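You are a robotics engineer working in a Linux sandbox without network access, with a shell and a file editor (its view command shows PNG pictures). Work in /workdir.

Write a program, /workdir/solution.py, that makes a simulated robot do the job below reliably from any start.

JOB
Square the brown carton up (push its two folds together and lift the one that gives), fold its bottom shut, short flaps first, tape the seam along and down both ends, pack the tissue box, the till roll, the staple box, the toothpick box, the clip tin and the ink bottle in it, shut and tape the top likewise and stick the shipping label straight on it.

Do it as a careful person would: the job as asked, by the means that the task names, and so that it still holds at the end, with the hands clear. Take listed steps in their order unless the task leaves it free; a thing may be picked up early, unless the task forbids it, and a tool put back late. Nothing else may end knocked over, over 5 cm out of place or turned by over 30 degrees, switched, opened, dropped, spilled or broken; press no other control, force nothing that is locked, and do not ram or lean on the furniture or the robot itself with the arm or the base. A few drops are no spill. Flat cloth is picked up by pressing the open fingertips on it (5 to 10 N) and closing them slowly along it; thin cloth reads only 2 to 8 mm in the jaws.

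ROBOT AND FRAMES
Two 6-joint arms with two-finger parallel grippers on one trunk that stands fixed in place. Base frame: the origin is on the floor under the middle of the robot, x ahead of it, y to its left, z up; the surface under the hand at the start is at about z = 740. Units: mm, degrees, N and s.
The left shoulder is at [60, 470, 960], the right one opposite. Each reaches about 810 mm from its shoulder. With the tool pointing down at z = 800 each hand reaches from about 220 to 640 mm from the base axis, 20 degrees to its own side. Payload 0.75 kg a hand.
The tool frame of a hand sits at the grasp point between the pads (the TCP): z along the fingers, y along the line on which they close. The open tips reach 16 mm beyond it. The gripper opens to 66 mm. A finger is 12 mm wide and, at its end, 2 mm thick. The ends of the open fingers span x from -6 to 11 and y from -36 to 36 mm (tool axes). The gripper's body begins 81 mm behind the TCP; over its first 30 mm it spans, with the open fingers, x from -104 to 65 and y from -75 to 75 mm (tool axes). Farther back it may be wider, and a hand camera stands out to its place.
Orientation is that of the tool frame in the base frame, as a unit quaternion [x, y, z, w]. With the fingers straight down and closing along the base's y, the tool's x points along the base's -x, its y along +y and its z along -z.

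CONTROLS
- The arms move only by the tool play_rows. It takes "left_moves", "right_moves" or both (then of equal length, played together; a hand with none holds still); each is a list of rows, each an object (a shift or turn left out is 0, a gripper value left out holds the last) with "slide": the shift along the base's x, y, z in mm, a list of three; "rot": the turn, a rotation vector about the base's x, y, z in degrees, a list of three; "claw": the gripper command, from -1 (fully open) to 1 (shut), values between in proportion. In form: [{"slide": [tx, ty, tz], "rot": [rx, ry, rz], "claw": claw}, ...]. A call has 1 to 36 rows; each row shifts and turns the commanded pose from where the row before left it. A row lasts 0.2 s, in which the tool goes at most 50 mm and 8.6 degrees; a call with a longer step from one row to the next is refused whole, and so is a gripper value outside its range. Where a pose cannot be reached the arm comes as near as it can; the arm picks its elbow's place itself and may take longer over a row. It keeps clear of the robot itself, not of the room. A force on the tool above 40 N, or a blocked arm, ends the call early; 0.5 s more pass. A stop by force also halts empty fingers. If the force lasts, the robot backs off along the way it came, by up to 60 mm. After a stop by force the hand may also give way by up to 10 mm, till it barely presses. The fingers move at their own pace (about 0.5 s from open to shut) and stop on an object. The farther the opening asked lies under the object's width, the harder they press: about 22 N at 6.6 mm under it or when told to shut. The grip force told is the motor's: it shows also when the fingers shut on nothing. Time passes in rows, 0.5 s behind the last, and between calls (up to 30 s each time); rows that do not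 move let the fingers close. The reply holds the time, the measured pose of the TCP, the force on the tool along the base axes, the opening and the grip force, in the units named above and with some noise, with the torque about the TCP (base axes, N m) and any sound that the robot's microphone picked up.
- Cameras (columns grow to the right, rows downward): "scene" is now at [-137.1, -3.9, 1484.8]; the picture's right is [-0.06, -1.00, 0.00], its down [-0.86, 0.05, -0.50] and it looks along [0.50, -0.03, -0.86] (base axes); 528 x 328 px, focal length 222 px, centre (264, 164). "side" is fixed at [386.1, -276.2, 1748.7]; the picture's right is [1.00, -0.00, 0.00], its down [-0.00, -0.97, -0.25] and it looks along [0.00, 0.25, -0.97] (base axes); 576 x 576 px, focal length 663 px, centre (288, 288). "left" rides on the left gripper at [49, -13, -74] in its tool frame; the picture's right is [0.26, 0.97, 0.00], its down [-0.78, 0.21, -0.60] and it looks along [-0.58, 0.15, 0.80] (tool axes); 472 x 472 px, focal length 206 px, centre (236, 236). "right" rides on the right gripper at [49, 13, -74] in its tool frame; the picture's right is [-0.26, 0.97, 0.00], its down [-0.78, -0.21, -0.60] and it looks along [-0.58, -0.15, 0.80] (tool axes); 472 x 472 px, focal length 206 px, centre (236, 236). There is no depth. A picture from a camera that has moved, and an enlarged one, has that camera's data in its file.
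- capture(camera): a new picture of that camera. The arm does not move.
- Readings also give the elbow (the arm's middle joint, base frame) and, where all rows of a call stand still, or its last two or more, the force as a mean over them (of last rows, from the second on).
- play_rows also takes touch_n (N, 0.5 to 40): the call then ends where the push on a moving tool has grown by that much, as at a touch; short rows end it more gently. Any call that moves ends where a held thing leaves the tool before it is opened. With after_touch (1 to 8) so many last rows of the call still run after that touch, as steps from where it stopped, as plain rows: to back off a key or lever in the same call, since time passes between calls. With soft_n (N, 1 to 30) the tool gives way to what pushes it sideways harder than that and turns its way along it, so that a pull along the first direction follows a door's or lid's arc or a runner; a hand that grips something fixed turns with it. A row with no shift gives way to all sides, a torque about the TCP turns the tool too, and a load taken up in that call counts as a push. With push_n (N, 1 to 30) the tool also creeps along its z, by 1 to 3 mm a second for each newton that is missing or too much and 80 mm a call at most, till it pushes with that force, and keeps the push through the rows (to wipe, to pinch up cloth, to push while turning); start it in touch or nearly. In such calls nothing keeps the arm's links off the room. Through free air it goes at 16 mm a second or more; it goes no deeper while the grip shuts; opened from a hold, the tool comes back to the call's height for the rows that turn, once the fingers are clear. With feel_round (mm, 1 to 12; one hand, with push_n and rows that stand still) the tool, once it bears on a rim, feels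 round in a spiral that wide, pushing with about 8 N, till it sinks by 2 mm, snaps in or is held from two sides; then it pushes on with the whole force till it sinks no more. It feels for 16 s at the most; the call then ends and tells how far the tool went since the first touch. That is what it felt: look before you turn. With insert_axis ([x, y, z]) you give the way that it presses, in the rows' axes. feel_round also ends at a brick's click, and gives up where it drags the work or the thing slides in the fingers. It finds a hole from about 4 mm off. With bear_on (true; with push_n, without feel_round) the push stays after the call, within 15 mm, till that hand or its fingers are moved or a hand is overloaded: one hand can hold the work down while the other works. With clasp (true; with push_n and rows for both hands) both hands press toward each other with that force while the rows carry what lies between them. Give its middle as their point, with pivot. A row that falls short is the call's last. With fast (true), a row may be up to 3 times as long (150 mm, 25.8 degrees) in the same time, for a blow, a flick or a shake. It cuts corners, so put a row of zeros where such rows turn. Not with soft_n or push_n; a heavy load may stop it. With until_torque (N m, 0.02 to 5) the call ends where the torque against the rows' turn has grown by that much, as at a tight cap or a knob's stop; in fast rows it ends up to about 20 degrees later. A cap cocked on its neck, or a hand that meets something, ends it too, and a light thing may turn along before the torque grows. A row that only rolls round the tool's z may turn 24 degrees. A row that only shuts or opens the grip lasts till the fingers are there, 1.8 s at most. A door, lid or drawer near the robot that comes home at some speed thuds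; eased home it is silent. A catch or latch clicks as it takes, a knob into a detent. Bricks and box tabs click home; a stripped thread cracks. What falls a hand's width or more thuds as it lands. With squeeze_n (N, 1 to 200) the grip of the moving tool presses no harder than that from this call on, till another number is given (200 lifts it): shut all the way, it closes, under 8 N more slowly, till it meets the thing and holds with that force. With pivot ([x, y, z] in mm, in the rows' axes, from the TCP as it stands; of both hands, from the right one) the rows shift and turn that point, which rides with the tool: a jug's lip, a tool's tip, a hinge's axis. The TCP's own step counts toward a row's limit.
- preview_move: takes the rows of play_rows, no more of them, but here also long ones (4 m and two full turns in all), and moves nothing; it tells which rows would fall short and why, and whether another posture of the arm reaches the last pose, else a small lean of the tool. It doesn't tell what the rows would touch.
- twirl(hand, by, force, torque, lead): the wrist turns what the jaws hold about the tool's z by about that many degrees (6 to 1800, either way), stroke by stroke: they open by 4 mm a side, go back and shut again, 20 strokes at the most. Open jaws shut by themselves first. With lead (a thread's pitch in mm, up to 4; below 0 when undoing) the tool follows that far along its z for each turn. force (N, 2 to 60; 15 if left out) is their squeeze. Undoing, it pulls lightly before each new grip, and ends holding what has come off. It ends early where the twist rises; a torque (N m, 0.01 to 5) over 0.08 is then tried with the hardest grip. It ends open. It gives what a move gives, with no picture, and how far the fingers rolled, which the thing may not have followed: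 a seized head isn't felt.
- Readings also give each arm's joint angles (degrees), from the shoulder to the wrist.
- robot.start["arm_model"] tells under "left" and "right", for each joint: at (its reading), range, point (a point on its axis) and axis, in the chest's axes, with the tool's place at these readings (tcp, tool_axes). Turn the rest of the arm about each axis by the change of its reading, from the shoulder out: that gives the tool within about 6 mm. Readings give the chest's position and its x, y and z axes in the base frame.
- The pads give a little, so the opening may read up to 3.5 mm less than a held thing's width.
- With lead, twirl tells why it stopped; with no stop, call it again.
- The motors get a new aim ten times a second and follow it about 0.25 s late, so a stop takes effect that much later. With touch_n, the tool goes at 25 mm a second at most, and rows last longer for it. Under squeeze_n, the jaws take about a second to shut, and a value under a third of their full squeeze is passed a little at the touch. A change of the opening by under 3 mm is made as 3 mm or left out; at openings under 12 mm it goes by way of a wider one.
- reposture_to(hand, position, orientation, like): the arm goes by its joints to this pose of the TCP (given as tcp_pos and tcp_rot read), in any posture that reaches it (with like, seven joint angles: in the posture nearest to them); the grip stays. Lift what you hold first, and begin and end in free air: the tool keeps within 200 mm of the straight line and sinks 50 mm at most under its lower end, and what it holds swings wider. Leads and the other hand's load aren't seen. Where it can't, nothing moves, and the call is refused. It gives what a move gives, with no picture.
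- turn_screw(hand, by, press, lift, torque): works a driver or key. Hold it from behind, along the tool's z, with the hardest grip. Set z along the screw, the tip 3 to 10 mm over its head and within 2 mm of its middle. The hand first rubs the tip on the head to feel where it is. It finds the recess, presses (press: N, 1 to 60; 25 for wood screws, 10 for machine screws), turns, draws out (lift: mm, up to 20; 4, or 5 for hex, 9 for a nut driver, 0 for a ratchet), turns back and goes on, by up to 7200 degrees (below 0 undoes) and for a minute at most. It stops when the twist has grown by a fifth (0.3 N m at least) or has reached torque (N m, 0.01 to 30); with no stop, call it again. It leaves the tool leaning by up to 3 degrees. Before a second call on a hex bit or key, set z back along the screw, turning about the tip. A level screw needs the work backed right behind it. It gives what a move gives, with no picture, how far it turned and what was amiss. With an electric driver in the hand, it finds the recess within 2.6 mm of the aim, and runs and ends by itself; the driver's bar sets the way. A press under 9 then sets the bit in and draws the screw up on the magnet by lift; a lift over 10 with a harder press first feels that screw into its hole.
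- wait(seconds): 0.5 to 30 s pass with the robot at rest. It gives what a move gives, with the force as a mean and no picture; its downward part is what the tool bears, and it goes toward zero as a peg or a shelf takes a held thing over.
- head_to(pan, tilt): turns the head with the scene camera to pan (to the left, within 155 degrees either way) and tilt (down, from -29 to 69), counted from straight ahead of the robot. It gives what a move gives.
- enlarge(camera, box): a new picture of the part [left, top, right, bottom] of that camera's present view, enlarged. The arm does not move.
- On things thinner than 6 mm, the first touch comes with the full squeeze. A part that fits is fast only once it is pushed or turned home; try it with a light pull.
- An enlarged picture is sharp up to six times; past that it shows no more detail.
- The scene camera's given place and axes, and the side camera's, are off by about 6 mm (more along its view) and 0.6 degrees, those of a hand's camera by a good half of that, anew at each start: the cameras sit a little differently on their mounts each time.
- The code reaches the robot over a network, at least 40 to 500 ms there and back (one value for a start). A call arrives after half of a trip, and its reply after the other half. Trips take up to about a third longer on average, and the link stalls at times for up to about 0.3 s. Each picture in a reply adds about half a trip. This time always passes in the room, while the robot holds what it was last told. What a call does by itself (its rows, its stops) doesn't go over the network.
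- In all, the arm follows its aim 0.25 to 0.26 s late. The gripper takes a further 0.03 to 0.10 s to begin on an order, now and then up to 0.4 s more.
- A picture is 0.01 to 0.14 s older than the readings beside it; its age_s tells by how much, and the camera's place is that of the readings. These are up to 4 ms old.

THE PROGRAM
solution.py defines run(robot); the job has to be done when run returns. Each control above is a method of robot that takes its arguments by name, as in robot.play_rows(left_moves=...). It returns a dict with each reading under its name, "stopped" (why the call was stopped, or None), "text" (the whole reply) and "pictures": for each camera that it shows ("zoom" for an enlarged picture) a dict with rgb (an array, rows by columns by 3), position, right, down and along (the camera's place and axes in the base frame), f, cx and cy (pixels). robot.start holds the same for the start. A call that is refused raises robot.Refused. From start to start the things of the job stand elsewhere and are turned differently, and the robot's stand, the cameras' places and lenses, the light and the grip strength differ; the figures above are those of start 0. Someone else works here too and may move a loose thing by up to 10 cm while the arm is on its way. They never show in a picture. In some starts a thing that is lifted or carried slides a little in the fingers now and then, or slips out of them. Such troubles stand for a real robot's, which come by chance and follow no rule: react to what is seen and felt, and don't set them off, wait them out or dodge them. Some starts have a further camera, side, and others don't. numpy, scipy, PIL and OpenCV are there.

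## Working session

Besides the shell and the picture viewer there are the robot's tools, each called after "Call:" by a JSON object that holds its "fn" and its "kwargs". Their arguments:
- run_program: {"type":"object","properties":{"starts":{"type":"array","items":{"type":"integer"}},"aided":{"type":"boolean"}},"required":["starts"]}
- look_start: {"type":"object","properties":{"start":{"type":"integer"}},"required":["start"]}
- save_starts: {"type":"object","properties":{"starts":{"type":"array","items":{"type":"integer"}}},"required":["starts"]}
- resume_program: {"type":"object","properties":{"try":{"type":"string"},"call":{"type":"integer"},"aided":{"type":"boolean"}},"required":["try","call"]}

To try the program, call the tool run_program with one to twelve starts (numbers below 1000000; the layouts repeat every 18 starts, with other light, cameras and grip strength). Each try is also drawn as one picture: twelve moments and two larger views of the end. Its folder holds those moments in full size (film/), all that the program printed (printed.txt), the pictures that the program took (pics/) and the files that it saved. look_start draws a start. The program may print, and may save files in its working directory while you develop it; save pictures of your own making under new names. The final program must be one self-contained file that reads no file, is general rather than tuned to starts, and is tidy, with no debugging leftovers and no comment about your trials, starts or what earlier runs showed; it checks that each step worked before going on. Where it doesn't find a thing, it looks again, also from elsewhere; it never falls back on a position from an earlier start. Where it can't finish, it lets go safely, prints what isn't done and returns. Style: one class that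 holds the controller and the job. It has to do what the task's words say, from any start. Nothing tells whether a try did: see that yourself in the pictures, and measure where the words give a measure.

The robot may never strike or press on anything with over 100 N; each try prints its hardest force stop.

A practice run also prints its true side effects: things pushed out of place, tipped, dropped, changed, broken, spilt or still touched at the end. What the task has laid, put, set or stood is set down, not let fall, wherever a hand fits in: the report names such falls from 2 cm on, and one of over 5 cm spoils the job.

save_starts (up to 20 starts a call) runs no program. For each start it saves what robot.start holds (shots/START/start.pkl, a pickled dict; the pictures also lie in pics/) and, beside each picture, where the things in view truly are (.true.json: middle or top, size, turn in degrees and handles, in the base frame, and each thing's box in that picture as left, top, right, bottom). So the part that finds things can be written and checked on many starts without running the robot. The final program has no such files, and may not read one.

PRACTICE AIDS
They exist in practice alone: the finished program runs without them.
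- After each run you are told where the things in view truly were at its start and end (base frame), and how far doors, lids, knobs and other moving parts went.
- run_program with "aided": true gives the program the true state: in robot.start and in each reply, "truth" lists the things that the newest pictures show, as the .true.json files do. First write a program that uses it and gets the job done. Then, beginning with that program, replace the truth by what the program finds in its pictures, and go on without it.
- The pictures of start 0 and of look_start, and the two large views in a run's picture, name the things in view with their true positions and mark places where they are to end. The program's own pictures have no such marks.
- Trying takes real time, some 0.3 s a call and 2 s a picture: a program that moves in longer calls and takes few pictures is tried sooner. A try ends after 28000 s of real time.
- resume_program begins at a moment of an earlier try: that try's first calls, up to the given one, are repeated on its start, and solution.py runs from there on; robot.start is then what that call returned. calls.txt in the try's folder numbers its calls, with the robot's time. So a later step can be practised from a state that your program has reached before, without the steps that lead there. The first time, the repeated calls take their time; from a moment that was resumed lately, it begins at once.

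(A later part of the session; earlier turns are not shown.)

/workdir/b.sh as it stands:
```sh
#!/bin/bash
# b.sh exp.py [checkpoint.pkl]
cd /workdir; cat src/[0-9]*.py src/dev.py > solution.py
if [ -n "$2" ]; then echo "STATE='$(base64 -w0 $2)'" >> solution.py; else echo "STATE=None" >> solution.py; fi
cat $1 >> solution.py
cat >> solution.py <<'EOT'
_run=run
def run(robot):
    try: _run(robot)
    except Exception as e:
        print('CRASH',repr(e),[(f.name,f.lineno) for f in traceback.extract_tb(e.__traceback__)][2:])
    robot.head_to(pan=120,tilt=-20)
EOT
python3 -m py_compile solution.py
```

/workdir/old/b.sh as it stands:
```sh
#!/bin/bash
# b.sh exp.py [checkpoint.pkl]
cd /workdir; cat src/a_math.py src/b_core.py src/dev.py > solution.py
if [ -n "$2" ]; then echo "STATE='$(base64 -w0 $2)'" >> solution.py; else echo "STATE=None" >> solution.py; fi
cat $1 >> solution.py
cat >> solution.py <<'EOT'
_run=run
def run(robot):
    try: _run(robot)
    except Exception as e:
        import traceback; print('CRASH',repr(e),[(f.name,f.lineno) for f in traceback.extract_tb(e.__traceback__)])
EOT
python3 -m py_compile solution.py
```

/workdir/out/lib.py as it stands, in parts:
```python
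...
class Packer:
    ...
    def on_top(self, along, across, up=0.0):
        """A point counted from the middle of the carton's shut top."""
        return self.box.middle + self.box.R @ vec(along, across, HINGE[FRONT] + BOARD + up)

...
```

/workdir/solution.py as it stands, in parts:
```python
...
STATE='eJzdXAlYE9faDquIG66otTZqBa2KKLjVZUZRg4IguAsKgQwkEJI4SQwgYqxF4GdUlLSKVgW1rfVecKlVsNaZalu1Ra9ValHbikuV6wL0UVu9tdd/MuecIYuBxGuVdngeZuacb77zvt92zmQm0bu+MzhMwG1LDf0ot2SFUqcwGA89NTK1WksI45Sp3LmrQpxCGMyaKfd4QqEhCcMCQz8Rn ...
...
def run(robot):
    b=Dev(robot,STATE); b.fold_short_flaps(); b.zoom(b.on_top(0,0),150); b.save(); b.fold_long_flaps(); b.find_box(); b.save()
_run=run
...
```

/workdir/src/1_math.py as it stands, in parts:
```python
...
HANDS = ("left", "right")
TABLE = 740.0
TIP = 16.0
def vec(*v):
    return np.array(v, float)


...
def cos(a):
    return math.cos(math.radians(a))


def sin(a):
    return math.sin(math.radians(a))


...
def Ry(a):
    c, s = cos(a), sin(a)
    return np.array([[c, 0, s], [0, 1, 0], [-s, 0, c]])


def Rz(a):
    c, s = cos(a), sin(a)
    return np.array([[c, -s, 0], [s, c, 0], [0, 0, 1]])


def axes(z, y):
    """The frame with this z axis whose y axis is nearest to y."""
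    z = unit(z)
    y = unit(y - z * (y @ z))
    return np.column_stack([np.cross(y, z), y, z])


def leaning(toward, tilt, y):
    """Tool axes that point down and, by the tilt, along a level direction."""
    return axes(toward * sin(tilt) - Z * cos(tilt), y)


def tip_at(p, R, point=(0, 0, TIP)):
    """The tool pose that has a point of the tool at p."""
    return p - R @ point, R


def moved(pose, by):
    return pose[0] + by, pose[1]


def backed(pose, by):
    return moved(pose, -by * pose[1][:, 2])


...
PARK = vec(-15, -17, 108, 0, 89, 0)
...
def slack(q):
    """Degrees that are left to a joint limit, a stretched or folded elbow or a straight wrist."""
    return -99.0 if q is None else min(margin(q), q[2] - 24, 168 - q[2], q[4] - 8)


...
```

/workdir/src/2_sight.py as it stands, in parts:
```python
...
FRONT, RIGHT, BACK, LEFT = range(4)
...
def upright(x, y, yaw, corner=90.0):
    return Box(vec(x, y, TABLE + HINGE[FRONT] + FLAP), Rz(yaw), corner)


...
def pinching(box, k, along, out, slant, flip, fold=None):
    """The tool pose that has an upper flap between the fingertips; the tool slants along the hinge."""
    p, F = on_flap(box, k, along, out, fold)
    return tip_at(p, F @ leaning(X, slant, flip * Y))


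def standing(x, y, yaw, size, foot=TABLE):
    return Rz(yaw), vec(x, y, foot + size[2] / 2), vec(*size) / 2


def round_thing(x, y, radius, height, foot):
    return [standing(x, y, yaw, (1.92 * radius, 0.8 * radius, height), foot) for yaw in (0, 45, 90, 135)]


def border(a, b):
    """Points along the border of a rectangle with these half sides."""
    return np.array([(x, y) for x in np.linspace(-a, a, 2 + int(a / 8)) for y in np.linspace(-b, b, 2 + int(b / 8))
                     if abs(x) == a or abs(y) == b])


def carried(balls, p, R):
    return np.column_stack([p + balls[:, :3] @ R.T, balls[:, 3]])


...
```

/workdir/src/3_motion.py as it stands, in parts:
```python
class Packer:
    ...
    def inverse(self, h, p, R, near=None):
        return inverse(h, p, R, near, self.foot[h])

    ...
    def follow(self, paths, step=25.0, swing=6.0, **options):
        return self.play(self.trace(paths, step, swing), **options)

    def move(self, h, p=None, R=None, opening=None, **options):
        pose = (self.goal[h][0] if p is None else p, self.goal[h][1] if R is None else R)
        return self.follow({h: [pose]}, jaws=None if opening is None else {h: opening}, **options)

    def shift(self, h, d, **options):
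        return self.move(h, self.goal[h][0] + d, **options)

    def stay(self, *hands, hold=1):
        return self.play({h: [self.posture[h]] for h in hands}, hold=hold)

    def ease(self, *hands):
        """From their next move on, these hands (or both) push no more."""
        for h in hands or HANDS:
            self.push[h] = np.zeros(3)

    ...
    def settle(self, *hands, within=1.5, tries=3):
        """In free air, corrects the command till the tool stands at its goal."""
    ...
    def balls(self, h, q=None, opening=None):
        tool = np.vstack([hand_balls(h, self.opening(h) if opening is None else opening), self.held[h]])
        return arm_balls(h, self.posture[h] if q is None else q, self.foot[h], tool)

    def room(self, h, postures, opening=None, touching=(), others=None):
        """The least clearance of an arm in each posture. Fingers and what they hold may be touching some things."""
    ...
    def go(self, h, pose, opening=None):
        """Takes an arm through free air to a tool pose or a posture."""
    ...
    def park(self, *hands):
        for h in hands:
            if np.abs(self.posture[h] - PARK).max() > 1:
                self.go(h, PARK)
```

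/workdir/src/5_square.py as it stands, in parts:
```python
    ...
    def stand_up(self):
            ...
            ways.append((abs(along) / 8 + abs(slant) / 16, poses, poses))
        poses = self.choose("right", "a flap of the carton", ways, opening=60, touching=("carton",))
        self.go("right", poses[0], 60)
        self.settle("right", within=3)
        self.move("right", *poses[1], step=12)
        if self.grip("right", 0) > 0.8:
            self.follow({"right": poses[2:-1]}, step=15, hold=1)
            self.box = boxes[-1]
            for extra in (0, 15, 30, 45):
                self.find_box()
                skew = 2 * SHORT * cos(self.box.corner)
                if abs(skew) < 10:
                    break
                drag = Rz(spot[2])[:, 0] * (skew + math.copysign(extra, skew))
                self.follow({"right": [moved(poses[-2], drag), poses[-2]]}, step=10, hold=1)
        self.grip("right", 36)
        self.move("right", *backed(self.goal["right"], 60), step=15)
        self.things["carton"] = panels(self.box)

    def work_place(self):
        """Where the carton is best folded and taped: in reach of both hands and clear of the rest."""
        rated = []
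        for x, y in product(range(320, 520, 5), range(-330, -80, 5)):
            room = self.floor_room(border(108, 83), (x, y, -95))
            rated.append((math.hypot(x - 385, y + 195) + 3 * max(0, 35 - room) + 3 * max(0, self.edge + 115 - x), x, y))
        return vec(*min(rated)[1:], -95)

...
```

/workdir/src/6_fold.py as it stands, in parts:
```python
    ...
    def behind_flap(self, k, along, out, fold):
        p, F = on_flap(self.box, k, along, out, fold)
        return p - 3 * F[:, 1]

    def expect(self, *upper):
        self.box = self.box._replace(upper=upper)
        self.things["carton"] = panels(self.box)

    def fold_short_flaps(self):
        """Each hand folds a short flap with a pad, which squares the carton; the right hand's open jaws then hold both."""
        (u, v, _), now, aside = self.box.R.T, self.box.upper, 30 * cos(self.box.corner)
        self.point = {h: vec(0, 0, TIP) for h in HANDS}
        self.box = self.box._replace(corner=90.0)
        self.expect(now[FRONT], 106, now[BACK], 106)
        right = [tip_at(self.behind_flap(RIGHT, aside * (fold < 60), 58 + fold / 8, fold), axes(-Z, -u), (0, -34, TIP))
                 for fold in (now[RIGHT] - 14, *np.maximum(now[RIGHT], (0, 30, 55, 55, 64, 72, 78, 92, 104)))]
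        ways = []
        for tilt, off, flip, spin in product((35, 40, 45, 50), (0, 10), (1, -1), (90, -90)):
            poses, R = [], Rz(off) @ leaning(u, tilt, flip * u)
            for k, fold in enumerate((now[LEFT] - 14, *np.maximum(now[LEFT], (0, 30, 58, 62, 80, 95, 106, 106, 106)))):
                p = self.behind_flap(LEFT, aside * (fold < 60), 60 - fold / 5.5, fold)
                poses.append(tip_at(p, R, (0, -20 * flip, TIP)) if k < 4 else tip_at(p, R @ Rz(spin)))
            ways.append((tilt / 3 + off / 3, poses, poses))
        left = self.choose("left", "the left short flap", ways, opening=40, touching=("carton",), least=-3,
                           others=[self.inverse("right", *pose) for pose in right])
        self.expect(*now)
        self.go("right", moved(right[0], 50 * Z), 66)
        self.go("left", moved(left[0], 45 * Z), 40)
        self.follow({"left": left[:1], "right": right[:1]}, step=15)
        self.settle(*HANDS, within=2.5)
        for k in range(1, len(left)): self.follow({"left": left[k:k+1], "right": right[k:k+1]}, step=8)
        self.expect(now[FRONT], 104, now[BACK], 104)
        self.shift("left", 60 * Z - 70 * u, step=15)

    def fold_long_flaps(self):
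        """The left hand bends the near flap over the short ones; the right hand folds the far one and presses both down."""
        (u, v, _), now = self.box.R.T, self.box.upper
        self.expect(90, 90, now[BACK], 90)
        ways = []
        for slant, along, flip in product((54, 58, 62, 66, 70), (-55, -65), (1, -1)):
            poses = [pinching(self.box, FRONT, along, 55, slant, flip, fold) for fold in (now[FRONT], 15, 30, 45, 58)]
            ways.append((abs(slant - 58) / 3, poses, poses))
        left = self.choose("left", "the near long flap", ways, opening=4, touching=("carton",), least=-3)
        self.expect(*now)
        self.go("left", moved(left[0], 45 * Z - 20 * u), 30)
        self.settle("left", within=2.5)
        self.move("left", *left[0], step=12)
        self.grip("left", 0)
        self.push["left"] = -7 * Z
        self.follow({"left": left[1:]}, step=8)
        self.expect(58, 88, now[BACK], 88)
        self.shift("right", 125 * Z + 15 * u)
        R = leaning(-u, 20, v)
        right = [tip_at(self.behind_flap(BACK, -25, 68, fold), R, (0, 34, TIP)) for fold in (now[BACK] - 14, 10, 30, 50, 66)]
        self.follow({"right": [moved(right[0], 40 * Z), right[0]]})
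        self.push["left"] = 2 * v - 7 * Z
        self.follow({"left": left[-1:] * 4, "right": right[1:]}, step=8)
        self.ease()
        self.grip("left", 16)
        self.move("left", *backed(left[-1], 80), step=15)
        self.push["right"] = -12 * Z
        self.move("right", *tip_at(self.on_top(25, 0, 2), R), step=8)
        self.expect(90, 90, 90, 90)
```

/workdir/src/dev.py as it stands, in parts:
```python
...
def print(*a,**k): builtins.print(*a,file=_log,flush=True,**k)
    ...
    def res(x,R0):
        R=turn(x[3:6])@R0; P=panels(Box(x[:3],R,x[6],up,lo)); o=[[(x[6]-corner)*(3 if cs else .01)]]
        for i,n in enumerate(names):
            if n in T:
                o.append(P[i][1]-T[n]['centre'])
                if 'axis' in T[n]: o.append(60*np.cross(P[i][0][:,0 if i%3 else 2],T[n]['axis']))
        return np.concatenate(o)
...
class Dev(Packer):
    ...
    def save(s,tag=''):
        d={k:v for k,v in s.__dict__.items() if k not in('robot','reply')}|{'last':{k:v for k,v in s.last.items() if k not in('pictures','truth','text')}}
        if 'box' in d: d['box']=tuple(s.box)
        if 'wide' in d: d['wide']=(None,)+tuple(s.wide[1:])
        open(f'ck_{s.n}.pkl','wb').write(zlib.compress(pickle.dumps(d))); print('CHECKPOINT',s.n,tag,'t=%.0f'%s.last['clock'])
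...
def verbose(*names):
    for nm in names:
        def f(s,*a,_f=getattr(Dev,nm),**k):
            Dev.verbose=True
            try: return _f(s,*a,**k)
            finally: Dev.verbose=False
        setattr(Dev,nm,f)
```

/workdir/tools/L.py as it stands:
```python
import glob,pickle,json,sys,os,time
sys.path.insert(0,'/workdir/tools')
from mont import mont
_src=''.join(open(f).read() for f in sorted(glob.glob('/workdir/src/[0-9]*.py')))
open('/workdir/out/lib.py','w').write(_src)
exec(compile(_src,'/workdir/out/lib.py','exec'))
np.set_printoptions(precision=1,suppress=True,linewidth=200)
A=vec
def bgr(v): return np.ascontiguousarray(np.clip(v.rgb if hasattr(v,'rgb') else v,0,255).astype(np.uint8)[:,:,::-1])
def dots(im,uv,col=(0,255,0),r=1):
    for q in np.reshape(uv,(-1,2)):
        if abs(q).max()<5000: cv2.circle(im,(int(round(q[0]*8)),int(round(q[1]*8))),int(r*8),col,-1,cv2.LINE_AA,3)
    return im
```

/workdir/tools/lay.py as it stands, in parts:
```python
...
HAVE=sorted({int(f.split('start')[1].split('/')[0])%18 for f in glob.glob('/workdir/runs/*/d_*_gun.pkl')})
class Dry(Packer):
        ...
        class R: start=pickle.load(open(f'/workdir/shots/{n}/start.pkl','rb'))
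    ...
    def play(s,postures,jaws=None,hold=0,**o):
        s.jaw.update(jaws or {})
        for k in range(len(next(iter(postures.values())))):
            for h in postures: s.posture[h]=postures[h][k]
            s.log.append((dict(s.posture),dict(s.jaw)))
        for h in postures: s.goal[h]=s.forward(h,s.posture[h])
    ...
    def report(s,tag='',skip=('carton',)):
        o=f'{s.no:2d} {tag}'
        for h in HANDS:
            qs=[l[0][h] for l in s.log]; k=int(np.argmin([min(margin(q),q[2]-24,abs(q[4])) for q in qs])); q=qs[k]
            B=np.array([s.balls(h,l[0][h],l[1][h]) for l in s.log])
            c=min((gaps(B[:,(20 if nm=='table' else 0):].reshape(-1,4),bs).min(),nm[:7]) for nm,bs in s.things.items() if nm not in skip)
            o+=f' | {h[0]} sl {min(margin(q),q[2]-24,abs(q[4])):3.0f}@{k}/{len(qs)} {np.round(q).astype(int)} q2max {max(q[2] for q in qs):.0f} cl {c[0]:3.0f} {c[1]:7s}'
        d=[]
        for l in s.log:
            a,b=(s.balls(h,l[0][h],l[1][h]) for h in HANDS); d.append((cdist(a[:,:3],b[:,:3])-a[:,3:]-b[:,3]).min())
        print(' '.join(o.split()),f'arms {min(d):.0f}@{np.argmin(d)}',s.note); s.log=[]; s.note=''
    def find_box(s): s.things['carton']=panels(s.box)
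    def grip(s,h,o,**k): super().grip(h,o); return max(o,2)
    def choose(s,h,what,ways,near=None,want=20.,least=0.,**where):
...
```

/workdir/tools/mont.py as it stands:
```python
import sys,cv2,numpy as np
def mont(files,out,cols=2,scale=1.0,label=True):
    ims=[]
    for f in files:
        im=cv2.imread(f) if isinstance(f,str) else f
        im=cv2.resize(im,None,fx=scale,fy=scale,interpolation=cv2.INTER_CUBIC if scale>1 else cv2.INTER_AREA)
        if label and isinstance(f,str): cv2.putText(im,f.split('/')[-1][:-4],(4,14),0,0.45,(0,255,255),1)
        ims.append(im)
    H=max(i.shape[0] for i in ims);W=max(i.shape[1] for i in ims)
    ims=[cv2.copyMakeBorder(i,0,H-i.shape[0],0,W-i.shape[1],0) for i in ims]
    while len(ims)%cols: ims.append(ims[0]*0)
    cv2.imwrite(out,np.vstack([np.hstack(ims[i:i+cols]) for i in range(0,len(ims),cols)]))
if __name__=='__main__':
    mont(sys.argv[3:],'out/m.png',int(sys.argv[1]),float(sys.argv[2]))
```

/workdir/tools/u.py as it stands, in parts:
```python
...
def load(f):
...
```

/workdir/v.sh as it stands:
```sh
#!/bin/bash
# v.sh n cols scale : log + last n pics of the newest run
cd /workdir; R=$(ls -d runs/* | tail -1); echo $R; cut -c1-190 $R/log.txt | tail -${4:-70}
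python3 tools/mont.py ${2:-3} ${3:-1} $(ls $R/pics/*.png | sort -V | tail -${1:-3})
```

View /workdir/out/m.png

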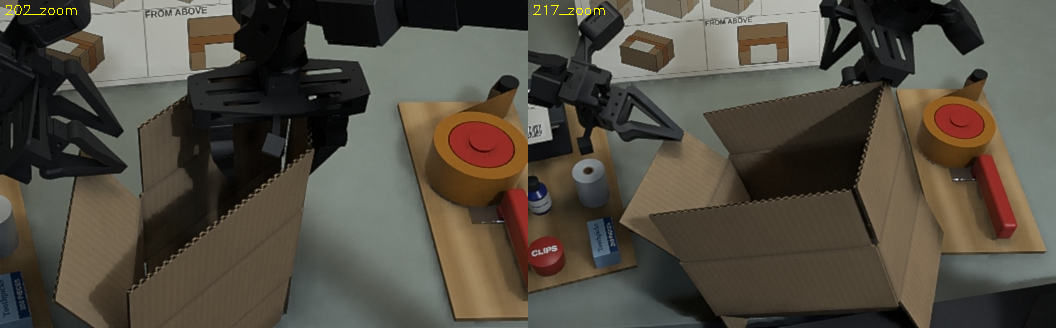

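```bash
cd /workdir
python3 - <<'EOF'
s=open('src/5_square.py').read()
a=s.index('            for extra in (0, 15'); b=s.index('        self.grip("right", 36)')
s=s[:a]+s[b:]
open('src/5_square.py','w').write(s)
s=open('src/6_fold.py').read()
a=s.index('    def fold_short_flaps'); b=s.index('    def fold_long_flaps')
s=s[:a]+'''    def bend(self, h, k, boxes):
        """Pinches a flap and leads it, and the carton with it, through a list of states."""
        ways = []
        for along, slant, flip in product((-20, 0, 20), range(-40, 41, 8), (1, -1)):
            poses = [pinching(box, k, along, 52, slant, flip) for box in [self.box] + boxes]
            ways.append((abs(along) / 10 + abs(slant) / 8, [backed(poses[0], 45)] + poses, poses))
        poses = self.choose(h, "a flap", ways, opening=8, touching=("carton",), least=-6)
        self.go(h, backed(poses[0], 45), 36)
        self.settle(h, within=3)
        self.move(h, *poses[0], step=15)
        if self.grip(h, 0) > 0.8:
            self.follow({h: poses[1:]}, step=10)
            self.box = boxes[-1]
        self.grip(h, 24)
        self.move(h, *backed(self.goal[h], 45), step=15)
        self.find_box()

    def crease(self, k):
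        """Bends a short flap in between the long ones, which holds the carton square."""
        square = upright(*self.work_place())
        self.bend("right", k, [square._replace(upper=tuple(np.where(np.arange(4) == k, fold, self.box.upper)))
                               for fold in (15, 35, 56, 28)])

    def fold_short_flaps(self):
        """Each hand folds a short flap; the right hand's open jaws then hold both down."""
        (u, v, _), now = self.box.R.T, self.box.upper
        self.point = {h: vec(0, 0, TIP) for h in HANDS}
        self.box = self.box._replace(corner=90.0)
        self.expect(now[FRONT], 106, now[BACK], 106)
        right = [tip_at(self.behind_flap(RIGHT, 0, 58 + fold / 8, fold), axes(-Z, -u), (0, -34, TIP))
                 for fold in (now[RIGHT] - 14, *np.maximum(now[RIGHT], (30, 55, 64, 72, 78, 92, 104)))]
        ways = []
        for tilt, off, flip in product((35, 40, 45, 50), (0, 10, 20), (1, -1)):
            poses = [tip_at(self.behind_flap(LEFT, 0, 60 - fold / 5.5, fold), Rz(off) @ leaning(u, tilt, flip * v))
                     for fold in (now[LEFT] - 14, *np.maximum(now[LEFT], (30, 58, 80, 95, 106, 106, 106)))]
            ways.append((tilt / 3 + off / 3, poses, poses))
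        left = self.choose("left", "the left short flap", ways, opening=16, touching=("carton",), least=-3,
                           others=[self.inverse("right", *pose) for pose in right])
        self.expect(*now)
        self.go("right", moved(right[0], 50 * Z), 66)
        self.go("left", backed(left[0], 30), 16)
        self.follow({"left": left[:1], "right": right[:1]}, step=15)
        self.settle(*HANDS, within=2.5)
        self.follow({"left": left[1:], "right": right[1:]}, step=8)
        self.expect(now[FRONT], 104, now[BACK], 104)
        self.shift("left", 60 * Z - 70 * u, step=15)

'''+s[b:]
open('src/6_fold.py','w').write(s)
EOF
cat > /tmp/t3.py <<'EOF'
exec(open('/workdir/tools/lay.py').read())
for n in (0,3,4):
    b=Dry(n); b.box=upright(*b.work_place(),76); b.find_box()
    for f in ('crease(LEFT)','crease(RIGHT)','fold_short_flaps()','fold_long_flaps()'):
        try: eval('b.'+f)
        except Trouble as e: print(n,e)
        if b.log: b.report(f)
EOF
python3 /tmp/t3.py
cat > e.py <<'EOF'
verbose('fold_short_flaps','fold_long_flaps')
def run(robot):
    b=Dev(robot,STATE); b.crease(LEFT); b.crease(RIGHT); b.save(); b.fold_short_flaps(); b.find_box(); b.save()
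    if min(b.box.upper[1::2])>80: b.fold_long_flaps(); b.find_box(); b.save()
EOF
./b.sh e.py runs/061_start10/ck_149.pkl
```

```text
0 crease(LEFT) | l sl 37@0/43 [-15 -17 108 0 89 0] q2max 108 cl 171 trunk | r sl 24@31/43 [ 36 5 116 55 24 3] q2max 123 cl 151 trunk arms 476@17 
0 crease(RIGHT) | l sl 37@0/31 [-15 -17 108 0 89 0] q2max 108 cl 171 trunk | r sl 20@21/31 [ 53 32 81 -43 106 52] q2max 111 cl 147 trunk arms 517@21 
0 fold_short_flaps() | l sl 22@39/54 [ 52 48 54 46 47 -66] q2max 108 cl 128 trunk | r sl 35@0/54 [ 46 11 88 -23 91 49] q2max 96 cl 161 trunk arms 22@41 
0 fold_long_flaps() | l sl 19@23/72 [ 47 51 61 89 63 -50] q2max 87 cl 123 trunk | r sl 36@31/72 [36 11 78 3 90 52] q2max 109 cl 161 trunk arms 15@23 
3 crease(LEFT) | l sl 37@0/45 [-15 -17 108 0 89 0] q2max 108 cl 171 trunk | r sl 15@19/45 [ 57 39 39 -16 98 73] q2max 117 cl 140 trunk arms 432@19 
3 crease(RIGHT) | l sl 37@0/31 [-15 -17 108 0 89 0] q2max 108 cl 171 trunk | r sl 14@21/31 [ 56 39 68 -43 112 50] q2max 105 cl 139 trunk arms 472@21 
3 fold_short_flaps() | l sl 30@41/54 [ 48 40 70 53 44 -78] q2max 108 cl 138 trunk | r sl 31@0/54 [ 50 18 78 -23 95 52] q2max 89 cl 156 trunk arms 22@41 
3 fold_long_flaps() | l sl 19@22/71 [ 43 51 57 77 76 -43] q2max 90 cl 123 trunk | r sl 33@29/71 [42 17 70 1 93 53] q2max 103 cl 156 trunk arms 13@22 
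4 crease(LEFT) | l sl 37@0/44 [-15 -17 108 0 89 0] q2max 108 cl 171 trunk | r sl 20@17/44 [ 50 36 44 -15 94 67] q2max 113 cl 142 trunk arms 485@17 
4 crease(RIGHT) | l sl 37@0/31 [-15 -17 108 0 89 0] q2max 108 cl 171 trunk | r sl 20@21/31 [ 48 38 70 -47 106 46] q2max 101 cl 140 trunk arms 521@21 
4 fold_short_flaps() | l sl 18@39/54 [ 50 52 46 39 45 126] q2max 108 cl 122 trunk | r sl 34@0/54 [ 41 18 78 -24 92 44] q2max 85 cl 155 trunk arms 23@46 
4 fold_long_flaps() | l sl 9@23/72 [ 43 61 41 84 67 141] q2max 78 cl 109 trunk | r sl 32@32/72 [32 21 65 4 94 54] q2max 98 cl 155 trunk arms 15@23 
```

Call:
{"fn": "resume_program", "kwargs": {"try": "061_start10", "call": 149, "aided": true}}

```text
start 10: the program ran to its end; ended at 374 s after 40 calls; force stops 0; side effects: tc carton back bottom is still touched; tc carton front bottom is still touched; picture: runs/066_start10/film.png
truly, at the start (base frame, mm): tissue box middle [453.0, 236.0, 768.0], turned 7.0 degrees; brown carton inside top [436.0, -119.0, 823.0], turned -101.0 degrees; till roll middle [473.0, 81.0, 776.0], turned -83.0 degrees; staple box middle [357.0, 224.0, 761.0], turned 7.0 degrees; toothpick box middle [377.0, 69.0, 763.0], turned 7.0 degrees; clip tin middle [367.0, 146.0, 762.0], turned -83.0 degrees; ink bottle middle [463.0, 159.0, 779.0], turned -83.0 degrees; shipping label middle [577.0, 173.0, 823.0], turned -83.0 degrees; brown carton left bottom flap middle [399.0, -86.0, 748.0], turned to 0.0 degrees (shut 90.0, open 0.0); brown carton front bottom flap middle [390.0, -110.0, 742.0], turned to 0.0 degrees (shut 90.0, open 0.0); goods board middle [498.0, 163.0, 744.0], turned -83.0 degrees; brown carton left wall middle [485.0, -103.0, 748.0], turned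 to 2.0 degrees (shut 90.0, open 0.0); brown carton back bottom flap middle [359.0, -267.0, 751.0], turned to 0.0 degrees (shut 90.0, open 0.0); brown carton back wall middle [449.0, -285.0, 751.0], turned to 178.0 degrees (shut 90.0, open 0.0); label feeder middle [603.0, 176.0, 785.0], turned -83.0 degrees; brown carton left top flap middle [570.0, -120.0, 748.0], turned to 0.0 degrees (shut 90.0, open 0.0)
truly, at the end (base frame, mm): brown carton middle [292.0, -169.0, 871.0], turned -96.0 degrees; tissue box middle [453.0, 238.0, 768.0], turned 7.0 degrees; brown carton inside top [373.0, -177.0, 916.0], turned -96.0 degrees; till roll middle [472.0, 83.0, 776.0], turned -83.0 degrees; staple box middle [357.0, 227.0, 761.0], turned 7.0 degrees; toothpick box middle [375.0, 72.0, 763.0], turned 7.0 degrees; clip tin middle [366.0, 150.0, 762.0], turned -83.0 degrees; ink bottle middle [462.0, 161.0, 779.0], turned -83.0 degrees; shipping label middle [577.0, 174.0, 823.0], turned -83.0 degrees; brown carton right bottom flap middle [366.0, -241.0, 918.0], turned to 90.0 degrees (shut 90.0, open 0.0); brown carton back bottom flap middle [414.0, -178.0, 922.0], turned to 90.3 degrees (shut 90.0, open 0.0); brown carton front bottom flap middle [332.0, -173.0, 922.0], turned to 90.3 degrees (shut 90.0, open 0.0); brown carton left bottom flap middle [381.0, -110.0, 918.0], turned to 90.0 degrees (shut 90.0, open 0.0); brown carton right wall middle [363.0, -282.0, 871.0], turned to 91.1 degrees (shut 90.0, open 0.0); brown carton back wall middle [455.0, -182.0, 871.0], turned to 88.9 degrees (shut 90.0, open 0.0); brown carton left wall middle [384.0, -69.0, 871.0], turned to 91.1 degrees (shut 90.0, open 0.0)
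truly, parts that move: brown carton left bottom flap turns from 90 (shut) to 0 (open) degrees: 0 at the start, -0.5 to 97.7 on the way, 90 at the end; brown carton front bottom flap turns from 90 (shut) to 0 (open) degrees: 0 at the start, -1.5 to 90.3 on the way, 90.3 at the end; brown carton left wall turns from 90 (shut) to 0 (open) degrees: 2 at the start, 2 to 92.2 on the way, 91.1 at the end; brown carton back bottom flap turns from 90 (shut) to 0 (open) degrees: 0 at the start, -0.8 to 90.3 on the way, 90.3 at the end; brown carton back wall turns from 90 (shut) to 0 (open) degrees: 178 at the start, 87.8 to 178 on the way, 88.9 at the end; brown carton left top flap turns from 90 (shut) to 0 (open) degrees: 0 at the start, 0 to 0 on the way, 0 at the end; brown carton right bottom flap turns from 90 (shut) to 0 (open) degrees: 0.7 at the start, 0.7 to 104.3 on the way, 90 at the end; brown carton right wall turns from 90 (shut) to 0 (open) degrees: 74.5 at the start, 74.5 to 92.2 on the way, 91.1 at the end
```

```bash
cd /workdir && ./v.sh 4 2 1
```

```text
runs/066_start10
[158] box [ 399 -189  872] yaw -87 off [14  6  1] [0 0 8] corner 85 [-2  1  0 22] [0 0 0 0]
[166] box [ 380 -187  872] yaw -91 off [-5  8  1] [0 0 4] corner 87 [-2 23  0 22] [0 0 0 0]
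CHECKPOINT 166  t=322
[170]  | l e=[-1  1  2] r=0 f=[ 2 -5 -2] op=16 | r e=[-1  1  0] r=0 f=[-1 -1 -3] op=66
       [ 298 -181  871] yaw=-91 tilt=90 Bb=0 Bw=93 Fb=-2 Lb=22 Lw=87 Rb=23 Rw=87 
[172]  | l e=[ 0 -4 11] r=1 f=[ 1 -2 -2] op=16 | r e=[ 2 -3  2] r=1 f=[-1  1 -5] op=66
       [ 299 -171  871] yaw=-92 tilt=90 Bb=-1 Bw=92 Fb=-2 Lb=98 Lw=88 Rb=103 Rw=88 
[173]  | l e=[-1 -1 -5] r=1 f=[-1  3  2] op=16
       [ 299 -171  871] yaw=-92 tilt=90 Bb=-1 Bw=92 Fb=-2 Lb=97 Lw=88 Rb=103 Rw=88 
[174] box [ 381 -177  871] yaw -92 off [ 1 11  0] [0 0 0] corner 88 [ -2 103  -1  97] [0 0 0 0]
CHECKPOINT 174  t=344
[179]  | l e=[3 2 2] r=0 f=[ 3 -9 -2] op=30
       [ 299 -171  871] yaw=-92 tilt=90 Bb=-1 Bw=92 Fb=-2 Lb=97 Lw=88 Rb=103 Rw=88 
[181]  | l e=[-8 -3  1] r=2 f=[ 3  0 -3] op=2
       [ 284 -171  871] yaw=-95 tilt=90 Bb=-1 Bw=88 Fb=58 Lb=92 Lw=92 Rb=104 Rw=92 
[182]  | r e=[-3 -1 -1] r=1 f=[1 1 7] op=66
       [ 287 -171  872] yaw=-95 tilt=90 Bb=-1 Bw=88 Fb=58 Lb=86 Lt=0 Lw=92 Rb=89 
[183]  | r e=[-1  0  1] r=1 f=[ 2  2 -5] op=66
       [ 287 -171  872] yaw=-95 tilt=90 Bb=-1 Bw=88 Fb=58 Lb=86 Lw=92 Rb=89 Rw=92 
[184]  | l e=[-5 -3  0] r=2 f=[ 4 -1 -4] op=2 | r e=[ 7 -3  9] r=2 f=[ -1   3 -10] op=66
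       [ 286 -170  871] yaw=-95 tilt=90 Bb=50 Bw=89 Fb=59 Lb=88 Lw=91 Rb=88 Rw=91 
[186]  | l e=[ 3  1 -3] r=1 f=[0 1 1] op=16
       [ 286 -169  871] yaw=-96 tilt=90 Bb=51 Bw=89 Fb=58 Lb=88 Lw=91 Rb=88 Rw=91 
[187]  | r e=[-1 -5 -2] r=1 f=[  3   3 -13] op=65
       [ 292 -169  871] yaw=-96 tilt=90 Bb=90 Bw=89 Fb=90 Lb=90 Lw=91 Rb=90 Rw=91 
[188] box [ 373 -176  871] yaw -96 off [-8  1  0] [ 0  0 -4] corner 91 [90 90 90 90] [0 0 0 0]
CHECKPOINT 188  t=371
```

View /workdir/out/m.png

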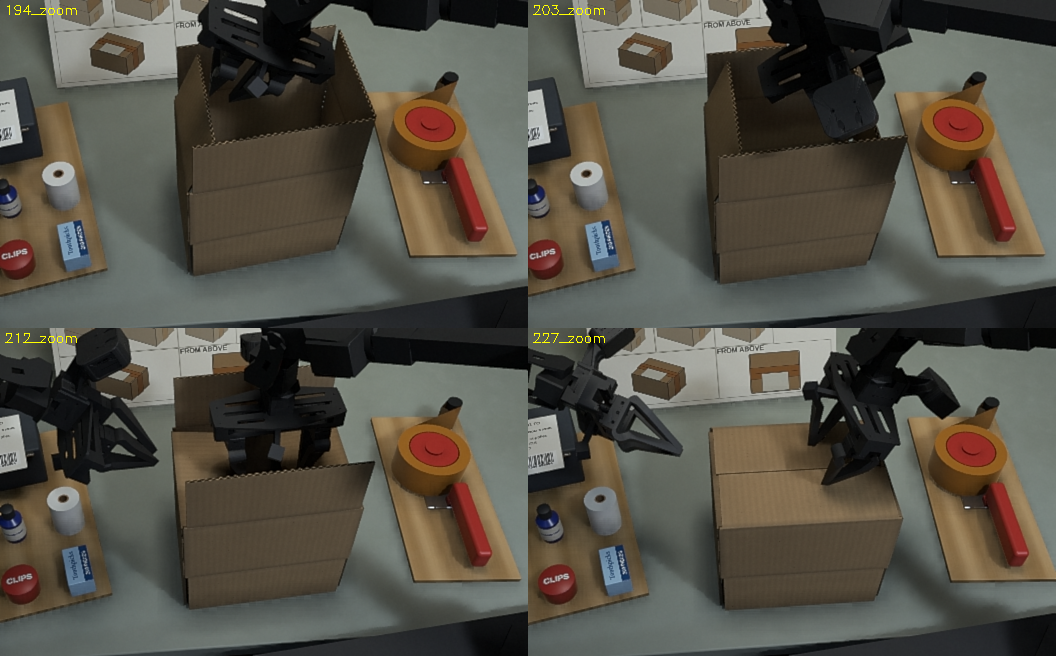

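```bash
cd /workdir
python3 - <<'EOF'
s=open('src/2_sight.py').read()
s=s.replace('''def border(''','''# The tape gun's axes: x toward its nose, y against the way it tapes, z away from the side on which it lies.
GRIP, ROLLER, REEL = vec(-90, -17, 0), vec(141.5, -50, 0), vec(43, 7.5, 0)
GUN_BALLS = np.array([(*(REEL + Rz(a)[:, 0] * 30), 29) for a in range(0, 360, 45)] + [(x, -17, 0, 14) for x in (-140, -40)]
                     + [(x, y, z, 12) for x, y in (ROLLER[:2], (118, -28), (105, -45)) for z in (-17, 0, 17)])


def gun_blocks(p, R):
    parts = [standing(-93, -17, 0, (130, 22, 40), -20), *round_thing(*REEL[:2], 55, 54, -29),
             *round_thing(*ROLLER[:2], 12, 54, -29), standing(112, -32, 0, (36, 30, 54), -29)]
    return [(R @ S, p + R @ middle, half) for S, middle, half in parts]


def holding_gun(p, R, angle, flip):
    """The tool pose that holds the gun at p, R by its handle, with the fingers at an angle to it."""
    return tip_at(p + R @ GRIP, R @ axes(vec(cos(angle), 0, -sin(angle)), flip * Y), (0, 0, 10))


def border(''')
open('src/2_sight.py','w').write(s)
EOF
cat > /tmp/t4.py <<'EOF'
exec(open('/workdir/tools/lay.py').read())
b=Dry(0); b.things={k:b.things[k] for k in('table','trunk')}
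def gun_at(along,up,lean):
    u,v,_=b.box.R.T; R=axes(v,Z*sin(lean)-u*cos(lean)); return b.on_top(along,0,up)-R@ROLLER,R
for place in ((385,-195,-95),(385,-175,-95),(385,-150,-95),(435,-175,-95),(435,-150,-95),(385,-175,-105),(385,-150,-105),(360,-160,-100),(435,-150,-105)):
    b.box=upright(*place)._replace(upper=(90,)*4); b.find_box(); u,v,_=b.box.R.T
    G=[gun_at(*a) for a in((-135,-55,4),(-120.5,-55,4),(-120.5,0,12),(-108,12,14),(-90,12,14))]
    o=f'{place}'
    for ang in(-40,-50,-60):
        qs=max(([b.inverse('right',*holding_gun(*g,ang,f)) for g in G] for f in(1,-1)),key=lambda qs:min(map(slack,qs))); o+=f' a{ang}: {min(map(slack,qs)):.0f}'
    b.things['gun']=[k for g in G for k in gun_blocks(*g)]; res=[]
    for al,psi,tilt,flip in product(range(-50,51,10),range(0,81,10),(35,45,50,55,60),(1,-1)):
        q=b.inverse('left',*tip_at(b.on_top(al,0,0),Rz(psi)@leaning(u,tilt,flip*v),(6*flip,0,16)))
        if slack(q)>0: r=b.room('left',[q]*len(qs),66,('carton',),qs).min(); res.append((round(min(r,slack(q))),round(r),round(slack(q)),al,psi,tilt,flip))
    print(o,sorted(res)[::-1][:3])
EOF
python3 /tmp/t4.py
```

```text
(385, -195, -95) a-40: 32 a-50: 40 a-60: 48 [(-2, -2, 8, 40, 30, 60, 1), (-2, -2, 3, 40, 40, 60, 1), (-2, -2, 3, 10, 60, 60, 1)]
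(385, -175, -95) a-40: 23 a-50: 33 a-60: 41 [(5, 5, 10, 0, 70, 60, 1), (5, 5, 10, 0, 70, 60, -1), (4, 6, 4, 30, 60, 60, -1)]
(385, -150, -95) a-40: 8 a-50: 22 a-60: 31 [(14, 14, 14, 40, 60, 60, -1), (12, 14, 12, 20, 70, 60, -1), (12, 12, 16, 10, 70, 60, -1)]
(435, -175, -95) a-40: 8 a-50: 23 a-60: 34 [(-2, -2, 6, 10, 60, 60, 1), (-2, -2, 6, 10, 60, 60, -1), (-2, -2, 2, 40, 30, 60, 1)]
(435, -150, -95) a-40: -99 a-50: 8 a-60: 22 [(9, 12, 9, 10, 70, 60, -1), (9, 10, 9, 10, 70, 60, 1), (8, 10, 8, 50, 50, 60, -1)]
(385, -175, -105) a-40: 1 a-50: 16 a-60: 25 [(12, 14, 12, 40, 60, 60, -1), (12, 14, 12, 20, 70, 60, -1), (12, 12, 15, 10, 70, 60, -1)]
(385, -150, -105) a-40: -99 a-50: -99 a-60: 10 [(16, 19, 16, 30, 70, 55, -1), (16, 16, 18, 20, 70, 55, -1), (15, 19, 15, 50, 60, 55, -1)]
(360, -160, -100) a-40: 11 a-50: 23 a-60: 31 [(14, 16, 14, 20, 70, 55, -1), (14, 15, 14, 40, 60, 55, -1), (14, 15, 14, 20, 70, 55, 1)]
(435, -150, -105) a-40: -99 a-50: -99 a-60: -99 [(14, 14, 15, 20, 70, 60, -1), (14, 14, 14, 40, 60, 60, -1), (13, 13, 13, 0, 80, 60, -1)]
```

```bash
cd /workdir && sed -i 's/math.hypot(x - 385, y + 195)/math.hypot(x - 385, y + 168)/' src/5_square.py && cat > src/7_tape.py <<'EOF'

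    # ---- taping ----

    def taping(self, along, up, lean):
        """The gun's pose with its roller at a place by the seam and its handle leaning ahead."""
        u, v, _ = self.box.R.T
        R = axes(v, Z * sin(lean) - u * cos(lean))
        return self.on_top(along, 0, up) - R @ ROLLER, R

    def gun_angle(self):
        """The angle of the fingers to the gun's handle at which the hand reaches all along the seam."""
        ways = [(-angle / 4, [holding_gun(*self.taping(*step[:3]), angle) for step in TAPING[1:7]], angle)
                for angle in range(-60, -19, 5)]
        return self.choose("right", "the start of the seam", ways, touching=("carton",), others=[PARK], opening=22)

    def hold_seam(self, places, beside):
        """The left hand presses both long flaps down, clear of some postures of the right arm."""
        (u, v, _), ways = self.box.R.T, []
        for along, off, tilt, flip in product(places, range(0, 71, 10), (45, 50, 55, 60), (1, -1)):
            pose = tip_at(self.on_top(along, 0), Rz(off) @ leaning(u, tilt, flip * v), (6 * flip, 0, TIP))
            ways.append((off / 10 + tilt / 5, [pose] * len(beside), pose))
        pose = self.choose("left", "the seam", ways, least=-8, opening=66, touching=("carton",), others=beside)
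        self.go("left", moved(pose, 30 * Z), 66)
        self.settle("left", within=3)
        self.move("left", *moved(pose, 2 * Z), step=8)
        self.push["left"] = -13 * Z
        self.stay("left")

    def leave_seam(self, h):
        self.ease(h)
        self.move(h, *backed(moved(self.goal[h], 25 * Z), 30))

    def raising(self, pitch, angle, spin):
        """The tool poses that take the lying gun by its handle and stand it on its nose."""
        p, R = vec(*self.gun[:2], TABLE + 37), Rz(self.gun[2])
        poses = []
        for part in np.linspace(0, 1, 10):
            G = R @ Rz(spin * part ** 2) @ Ry(90 * part)
            nose = p + R @ (NOSE - X * min(60, 120 * part))
            poses.append(holding_gun(nose - G @ NOSE, G, pitch + (angle - pitch) * part))
        return poses

    def take_gun(self, angle):
        ways = []
        for pitch, spin in product((60, 70, 80), (0, 20, 40)):
            poses = self.raising(pitch, angle, spin)
            ways.append((pitch / 10 + spin / 20, poses + [moved(poses[-1], 60 * Z)], poses))
        self.way_up = self.choose("right", "the tape gun", ways, opening=60, touching=("gun", "table", "gun board"))
        self.go("right", backed(self.way_up[0], 50), 60)
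        self.settle("right", within=3)
        self.move("right", *self.way_up[0], step=12)
        self.settle("right")
        if not 17 < self.grip("right", 0) < 26:
            return False
        del self.things["gun"]
        self.follow({"right": self.way_up[1:6]}, step=14)
        self.push["right"] = -3 * Z
        self.follow({"right": self.way_up[6:]}, step=14, hold=1)
        self.settle("right", within=2, tries=1)
        p, R = holding_gun(np.zeros(3), np.eye(3), angle)
        self.held["right"], self.point["right"] = carried(GUN_BALLS, -p @ R, R.T), (ROLLER - p) @ R
        self.load["right"], self.angle = (4 * Z, (vec(20, 0, 0) - p) @ R), angle
        self.ease("right")
        self.shift("right", 60 * Z, step=15)
        return True

    def roll_tape(self, steps):
        u = self.box.R[:, 0]
        for along, up, lean, ahead, down in steps:
            self.push["right"] = u * ahead - Z * down
            self.move("right", *holding_gun(*self.taping(along, up, lean), self.angle), step=10, swing=3)

    def tape_seam(self):
        self.go("right", holding_gun(*self.taping(*TAPING[0][:3]), self.angle))
        self.settle("right", within=2)
        self.roll_tape(TAPING[1:7])
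        self.leave_seam("left")
        self.park("left")
        self.roll_tape(TAPING[7:8])
        self.hold_seam((-70,), [self.posture["right"]])
        self.roll_tape(TAPING[8:])

    def get_ready(self):
        angle = self.gun_angle()
        guns = [self.taping(*step[:3]) for step in TAPING[:7]]
        self.things["taping"] = [block for gun in guns for block in gun_blocks(*gun)]
        self.hold_seam(range(-20, 21, 10), [self.posture["right"]] + [self.inverse("right", *holding_gun(*g, angle)) for g in guns])
        del self.things["taping"]
        self.leave_seam("right")
        return angle
EOF
python3 - <<'EOF'
s=open('/workdir/src/2_sight.py').read()
s=s.replace("GRIP, ROLLER, REEL = vec(-90, -17, 0), vec(141.5, -50, 0), vec(43, 7.5, 0)","GRIP, ROLLER, REEL, NOSE = vec(-90, -17, 0), vec(141.5, -50, 0), vec(43, 7.5, 0), vec(153.5, -50, -29)")
s=s.replace("def holding_gun(p, R, angle, flip):","def holding_gun(p, R, angle):").replace("-sin(angle)), flip * Y)","-sin(angle)), Y)")
s=s.replace('''

def gun_blocks(''','''
# Taping: the roller's place along and over the carton's top, the gun's lean, and its push ahead and down.
TAPING = ((-136, -58, 4, 0, 0), (-120.5, -58, 4, 2.5, 0), (-120.5, -7, 12, 2.5, 0), (-118, 2.5, 12, 2.5, 2), (-111, 9.5, 12, 2, 5),
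          (-101.5, 12, 12, 1, 9), (-88, 12, 12, 0, 12),
          (70, 12, 20, 0, 11),
          (101.5, 12, 45, 0, 5), (111, 9.5, 55, -1, 3), (118, 2.5, 62, -2, 1), (120.5, -7, 65, -2.5, 0), (120.5, -75, 65, -2.5, 0),
          (120.5, -75, 48, -3, 0), (120.5, -75, 32, -3, 0), (150, -60, 32, 0, 0))


def gun_blocks(''')
open('/workdir/src/2_sight.py','w').write(s)
s=open('/workdir/src/6_fold.py').read()
s=s.replace("self.on_top(25, 0, 2), R)","self.on_top(70, 0, 2), R)").replace("self.behind_flap(BACK, -25, 68, fold)","self.behind_flap(BACK, -60, 68, fold)")
open('/workdir/src/6_fold.py','w').write(s)
EOF
cat > /tmp/t3.py <<'EOF'
exec(open('/workdir/tools/lay.py').read())
for n in map(int,sys.argv[1].split(',')) if sys.argv[1]!='all' else HAVE:
    b=Dry(n); b.box=upright(*b.work_place(),76); b.find_box()
    for f in sys.argv[2:]:
        try: exec(f.lstrip('-'))
        except Trouble as e: print(n,f,e); break
        if b.log and f[0]!='-': b.report(f[:14])
        b.log=[]
EOF
python3 /tmp/t3.py 0,3,4,13 '-b.fold_short_flaps()' 'b.fold_long_flaps()' 'a=b.get_ready();b.note=str(a)' 'b.grip=lambda h,o:Dry.grip(b,h,22); b.take_gun(a)' 'b.tape_seam()'
```

```text
0 b.fold_long_fl | l sl 21@23/72 [ 45 49 63 85 68 -49] q2max 91 cl 126 trunk | r sl 35@29/72 [41 14 75 0 91 46] q2max 112 cl 158 trunk arms 14@23 
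0 a=b.get_ready( | l sl 10@32/41 [ 74 57 34 -53 55 68] q2max 87 cl 114 trunk | r sl 56@0/41 [ 27 3 112 21 56 111] q2max 112 cl 168 trunk arms 22@34 -35
0 b.grip=lambda | l sl 12@0/57 [ 74 58 38 -56 52 72] q2max 38 cl 114 trunk | r sl 15@19/57 [ -6 3 153 8 15 -19] q2max 154 cl -77 table arms 5@0 
0 b.tape_seam() the right arm finds no clear way
3 b.fold_long_fl | l sl 19@22/71 [ 43 51 57 77 76 -43] q2max 90 cl 123 trunk | r sl 33@28/71 [43 17 71 0 93 48] q2max 109 cl 156 trunk arms 13@22 
3 a=b.get_ready( | l sl 17@31/40 [ 73 52 41 -48 55 65] q2max 76 cl 121 trunk | r sl 56@0/40 [ 29 5 109 20 56 115] q2max 109 cl 168 trunk arms 20@33 -40
3 b.grip=lambda | l sl 17@0/58 [ 73 53 45 -51 52 70] q2max 45 cl 121 trunk | r sl 26@20/58 [ 15 18 127 -7 26 23] q2max 129 cl -79 table arms 2@0 
3 b.tape_seam() the right arm finds no clear way
4 b.fold_long_fl | l sl 14@23/72 [ 41 56 52 85 69 -45] q2max 84 cl 117 trunk | r sl 30@31/72 [35 23 61 3 96 51] q2max 101 cl 152 trunk arms 15@23 
4 a=b.get_ready( | l sl 5@30/39 [ 68 59 29 -42 44 51] q2max 83 cl 111 trunk | r sl 57@38/39 [ 22 7 96 19 69 111] q2max 101 cl 164 trunk arms 21@33 -45
4 b.grip=lambda | l sl 10@0/59 [ 68 60 34 -46 40 56] q2max 34 cl 111 trunk | r sl 34@23/59 [ -1 25 110 2 34 -6] q2max 113 cl -79 table arms -13@0 
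4 b.tape_seam() the right arm finds no clear way
13 b.fold_long_fl | l sl 19@22/71 [ 45 51 59 81 71 -45] q2max 89 cl 87 label f | r sl 35@28/71 [42 13 76 0 91 47] q2max 113 cl 159 trunk arms 14@22 
13 a=b.get_ready( | l sl 11@32/41 [ 75 56 35 -54 55 69] q2max 81 cl 115 trunk | r sl 56@0/41 [ 27 3 113 21 56 112] q2max 113 cl 169 trunk arms 22@34 -30
13 b.grip=lambda | l sl 13@0/63 [ 75 57 39 -57 52 73] q2max 39 cl 115 trunk | r sl 25@25/63 [ -40 19 134 71 25 -119] q2max 136 cl -78 table arms -17@1 
13 b.tape_seam() the right arm finds no clear way
```

```bash
cd /workdir && python3 - <<'EOF'
s=open('/workdir/src/2_sight.py').read()
s=s.replace("TAPING = ((-136","# The gun's way there, past the hand that holds the seam: place and lean, and how far it keeps behind the seam.\nPASSING = ((140, 60, 14, 45), (30, 50, 14, 45), (-50, 42, 14, 45), (-136, 30, 14, 25), (-140, -10, 10, 10))\nTAPING = ((-136")
open('/workdir/src/2_sight.py','w').write(s)
s=open('/workdir/src/7_tape.py').read()
s=s.replace("def taping(self, along, up, lean):","def taping(self, along, up, lean, across=0.0):").replace("self.on_top(along, 0, up) - R @ ROLLER","self.on_top(along, across, up) - R @ ROLLER")
s=s.replace('''        ways = [(-angle / 4, [holding_gun(*self.taping(*step[:3]), angle) for step in TAPING[1:7]], angle)
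                for angle in range(-60, -19, 5)]''','''        ways = [(-angle / 4, [holding_gun(*gun, angle) for gun in guns], angle) for angle in range(-60, -19, 5)]''').replace("def gun_angle(self):","def gun_angle(self, guns):")
s=s.replace('''        angle = self.gun_angle()
        guns = [self.taping(*step[:3]) for step in TAPING[:7]]
''','''        guns = [self.taping(*step) for step in PASSING] + [self.taping(*step[:3]) for step in TAPING[1:7]]
        angle = self.gun_angle(guns)
''')
s=s.replace('''        self.go("right", holding_gun(*self.taping(*TAPING[0][:3]), self.angle))
''','''        way = [holding_gun(*self.taping(*step), self.angle) for step in PASSING + (TAPING[0][:3],)]
        self.go("right", way[0])
        self.follow({"right": way[1:]}, step=18)
''')
open('/workdir/src/7_tape.py','w').write(s)
s=open('/workdir/tools/lay.py').read()
s=s.replace("s.log.append((dict(s.posture),dict(s.jaw)))","s.log.append((dict(s.posture),dict(s.jaw),{h:s.balls(h) for h in HANDS}))")
s=s.replace("B=np.array([s.balls(h,l[0][h],l[1][h]) for l in s.log])","B=[l[2][h] for l in s.log]").replace("B[:,(20 if nm=='table' else 0):].reshape(-1,4)","np.vstack([x[(20 if nm=='table' else 0):] for x in B])").replace("a,b=(s.balls(h,l[0][h],l[1][h]) for h in HANDS)","a,b=(l[2][h] for h in HANDS)")
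open('/workdir/tools/lay.py','w').write(s)
EOF
sed -i 's/"gun board"/"tape gun board"/' src/7_tape.py
python3 /tmp/t3.py 0,3,4,13 '-b.fold_short_flaps()' '-b.fold_long_flaps()' 'a=b.get_ready();b.note=str(a)' 'b.grip=lambda h,o:Dry.grip(b,h,22); b.take_gun(a)' 'b.tape_seam()'
```

```text
0 a=b.get_ready( | l sl 10@47/56 [ 74 57 34 -53 55 68] q2max 108 cl 114 trunk | r sl 56@0/56 [ 27 3 112 21 56 111] q2max 112 cl 168 trunk arms 22@49 -40
0 b.grip=lambda | l sl 12@0/57 [ 74 58 38 -56 52 72] q2max 38 cl 114 trunk | r sl 15@19/57 [ -6 3 153 8 15 -19] q2max 154 cl 15 tape gu arms 57@0 
0 b.tape_seam() the left arm finds no clear way
3 a=b.get_ready( | l sl 17@31/40 [ 73 52 41 -48 55 65] q2max 76 cl 121 trunk | r sl 56@0/40 [ 29 5 109 20 56 115] q2max 109 cl 168 trunk arms 20@33 -50
3 b.grip=lambda | l sl 17@0/54 [ 73 53 45 -51 52 70] q2max 45 cl 121 trunk | r sl 26@20/54 [ 15 18 127 -7 26 23] q2max 131 cl 15 tape gu arms 48@0 
3 b.tape_seam() the left arm finds no clear way
4 a=b.get_ready( | l sl 5@26/35 [ 68 59 29 -42 44 51] q2max 73 cl 111 trunk | r sl 57@34/35 [ 22 7 96 19 69 111] q2max 101 cl 164 trunk arms 21@29 -50
4 b.grip=lambda | l sl 10@0/58 [ 68 60 34 -46 40 56] q2max 34 cl 111 trunk | r sl 27@53/58 [ 0 28 75 7 27 -9] q2max 114 cl 15 tape gu arms 53@0 
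4 b.tape_seam() the left arm finds no clear way
13 a=b.get_ready( | l sl 11@32/41 [ 75 56 35 -54 55 69] q2max 81 cl 115 trunk | r sl 56@0/41 [ 27 3 113 21 56 112] q2max 113 cl 169 trunk arms 22@34 -40
13 b.grip=lambda | l sl 13@0/63 [ 75 57 39 -57 52 73] q2max 39 cl 115 trunk | r sl 25@25/63 [ -40 19 134 71 25 -119] q2max 136 cl 15 tape gu arms 56@0 
13 b.tape_seam() the left arm finds no clear way
```

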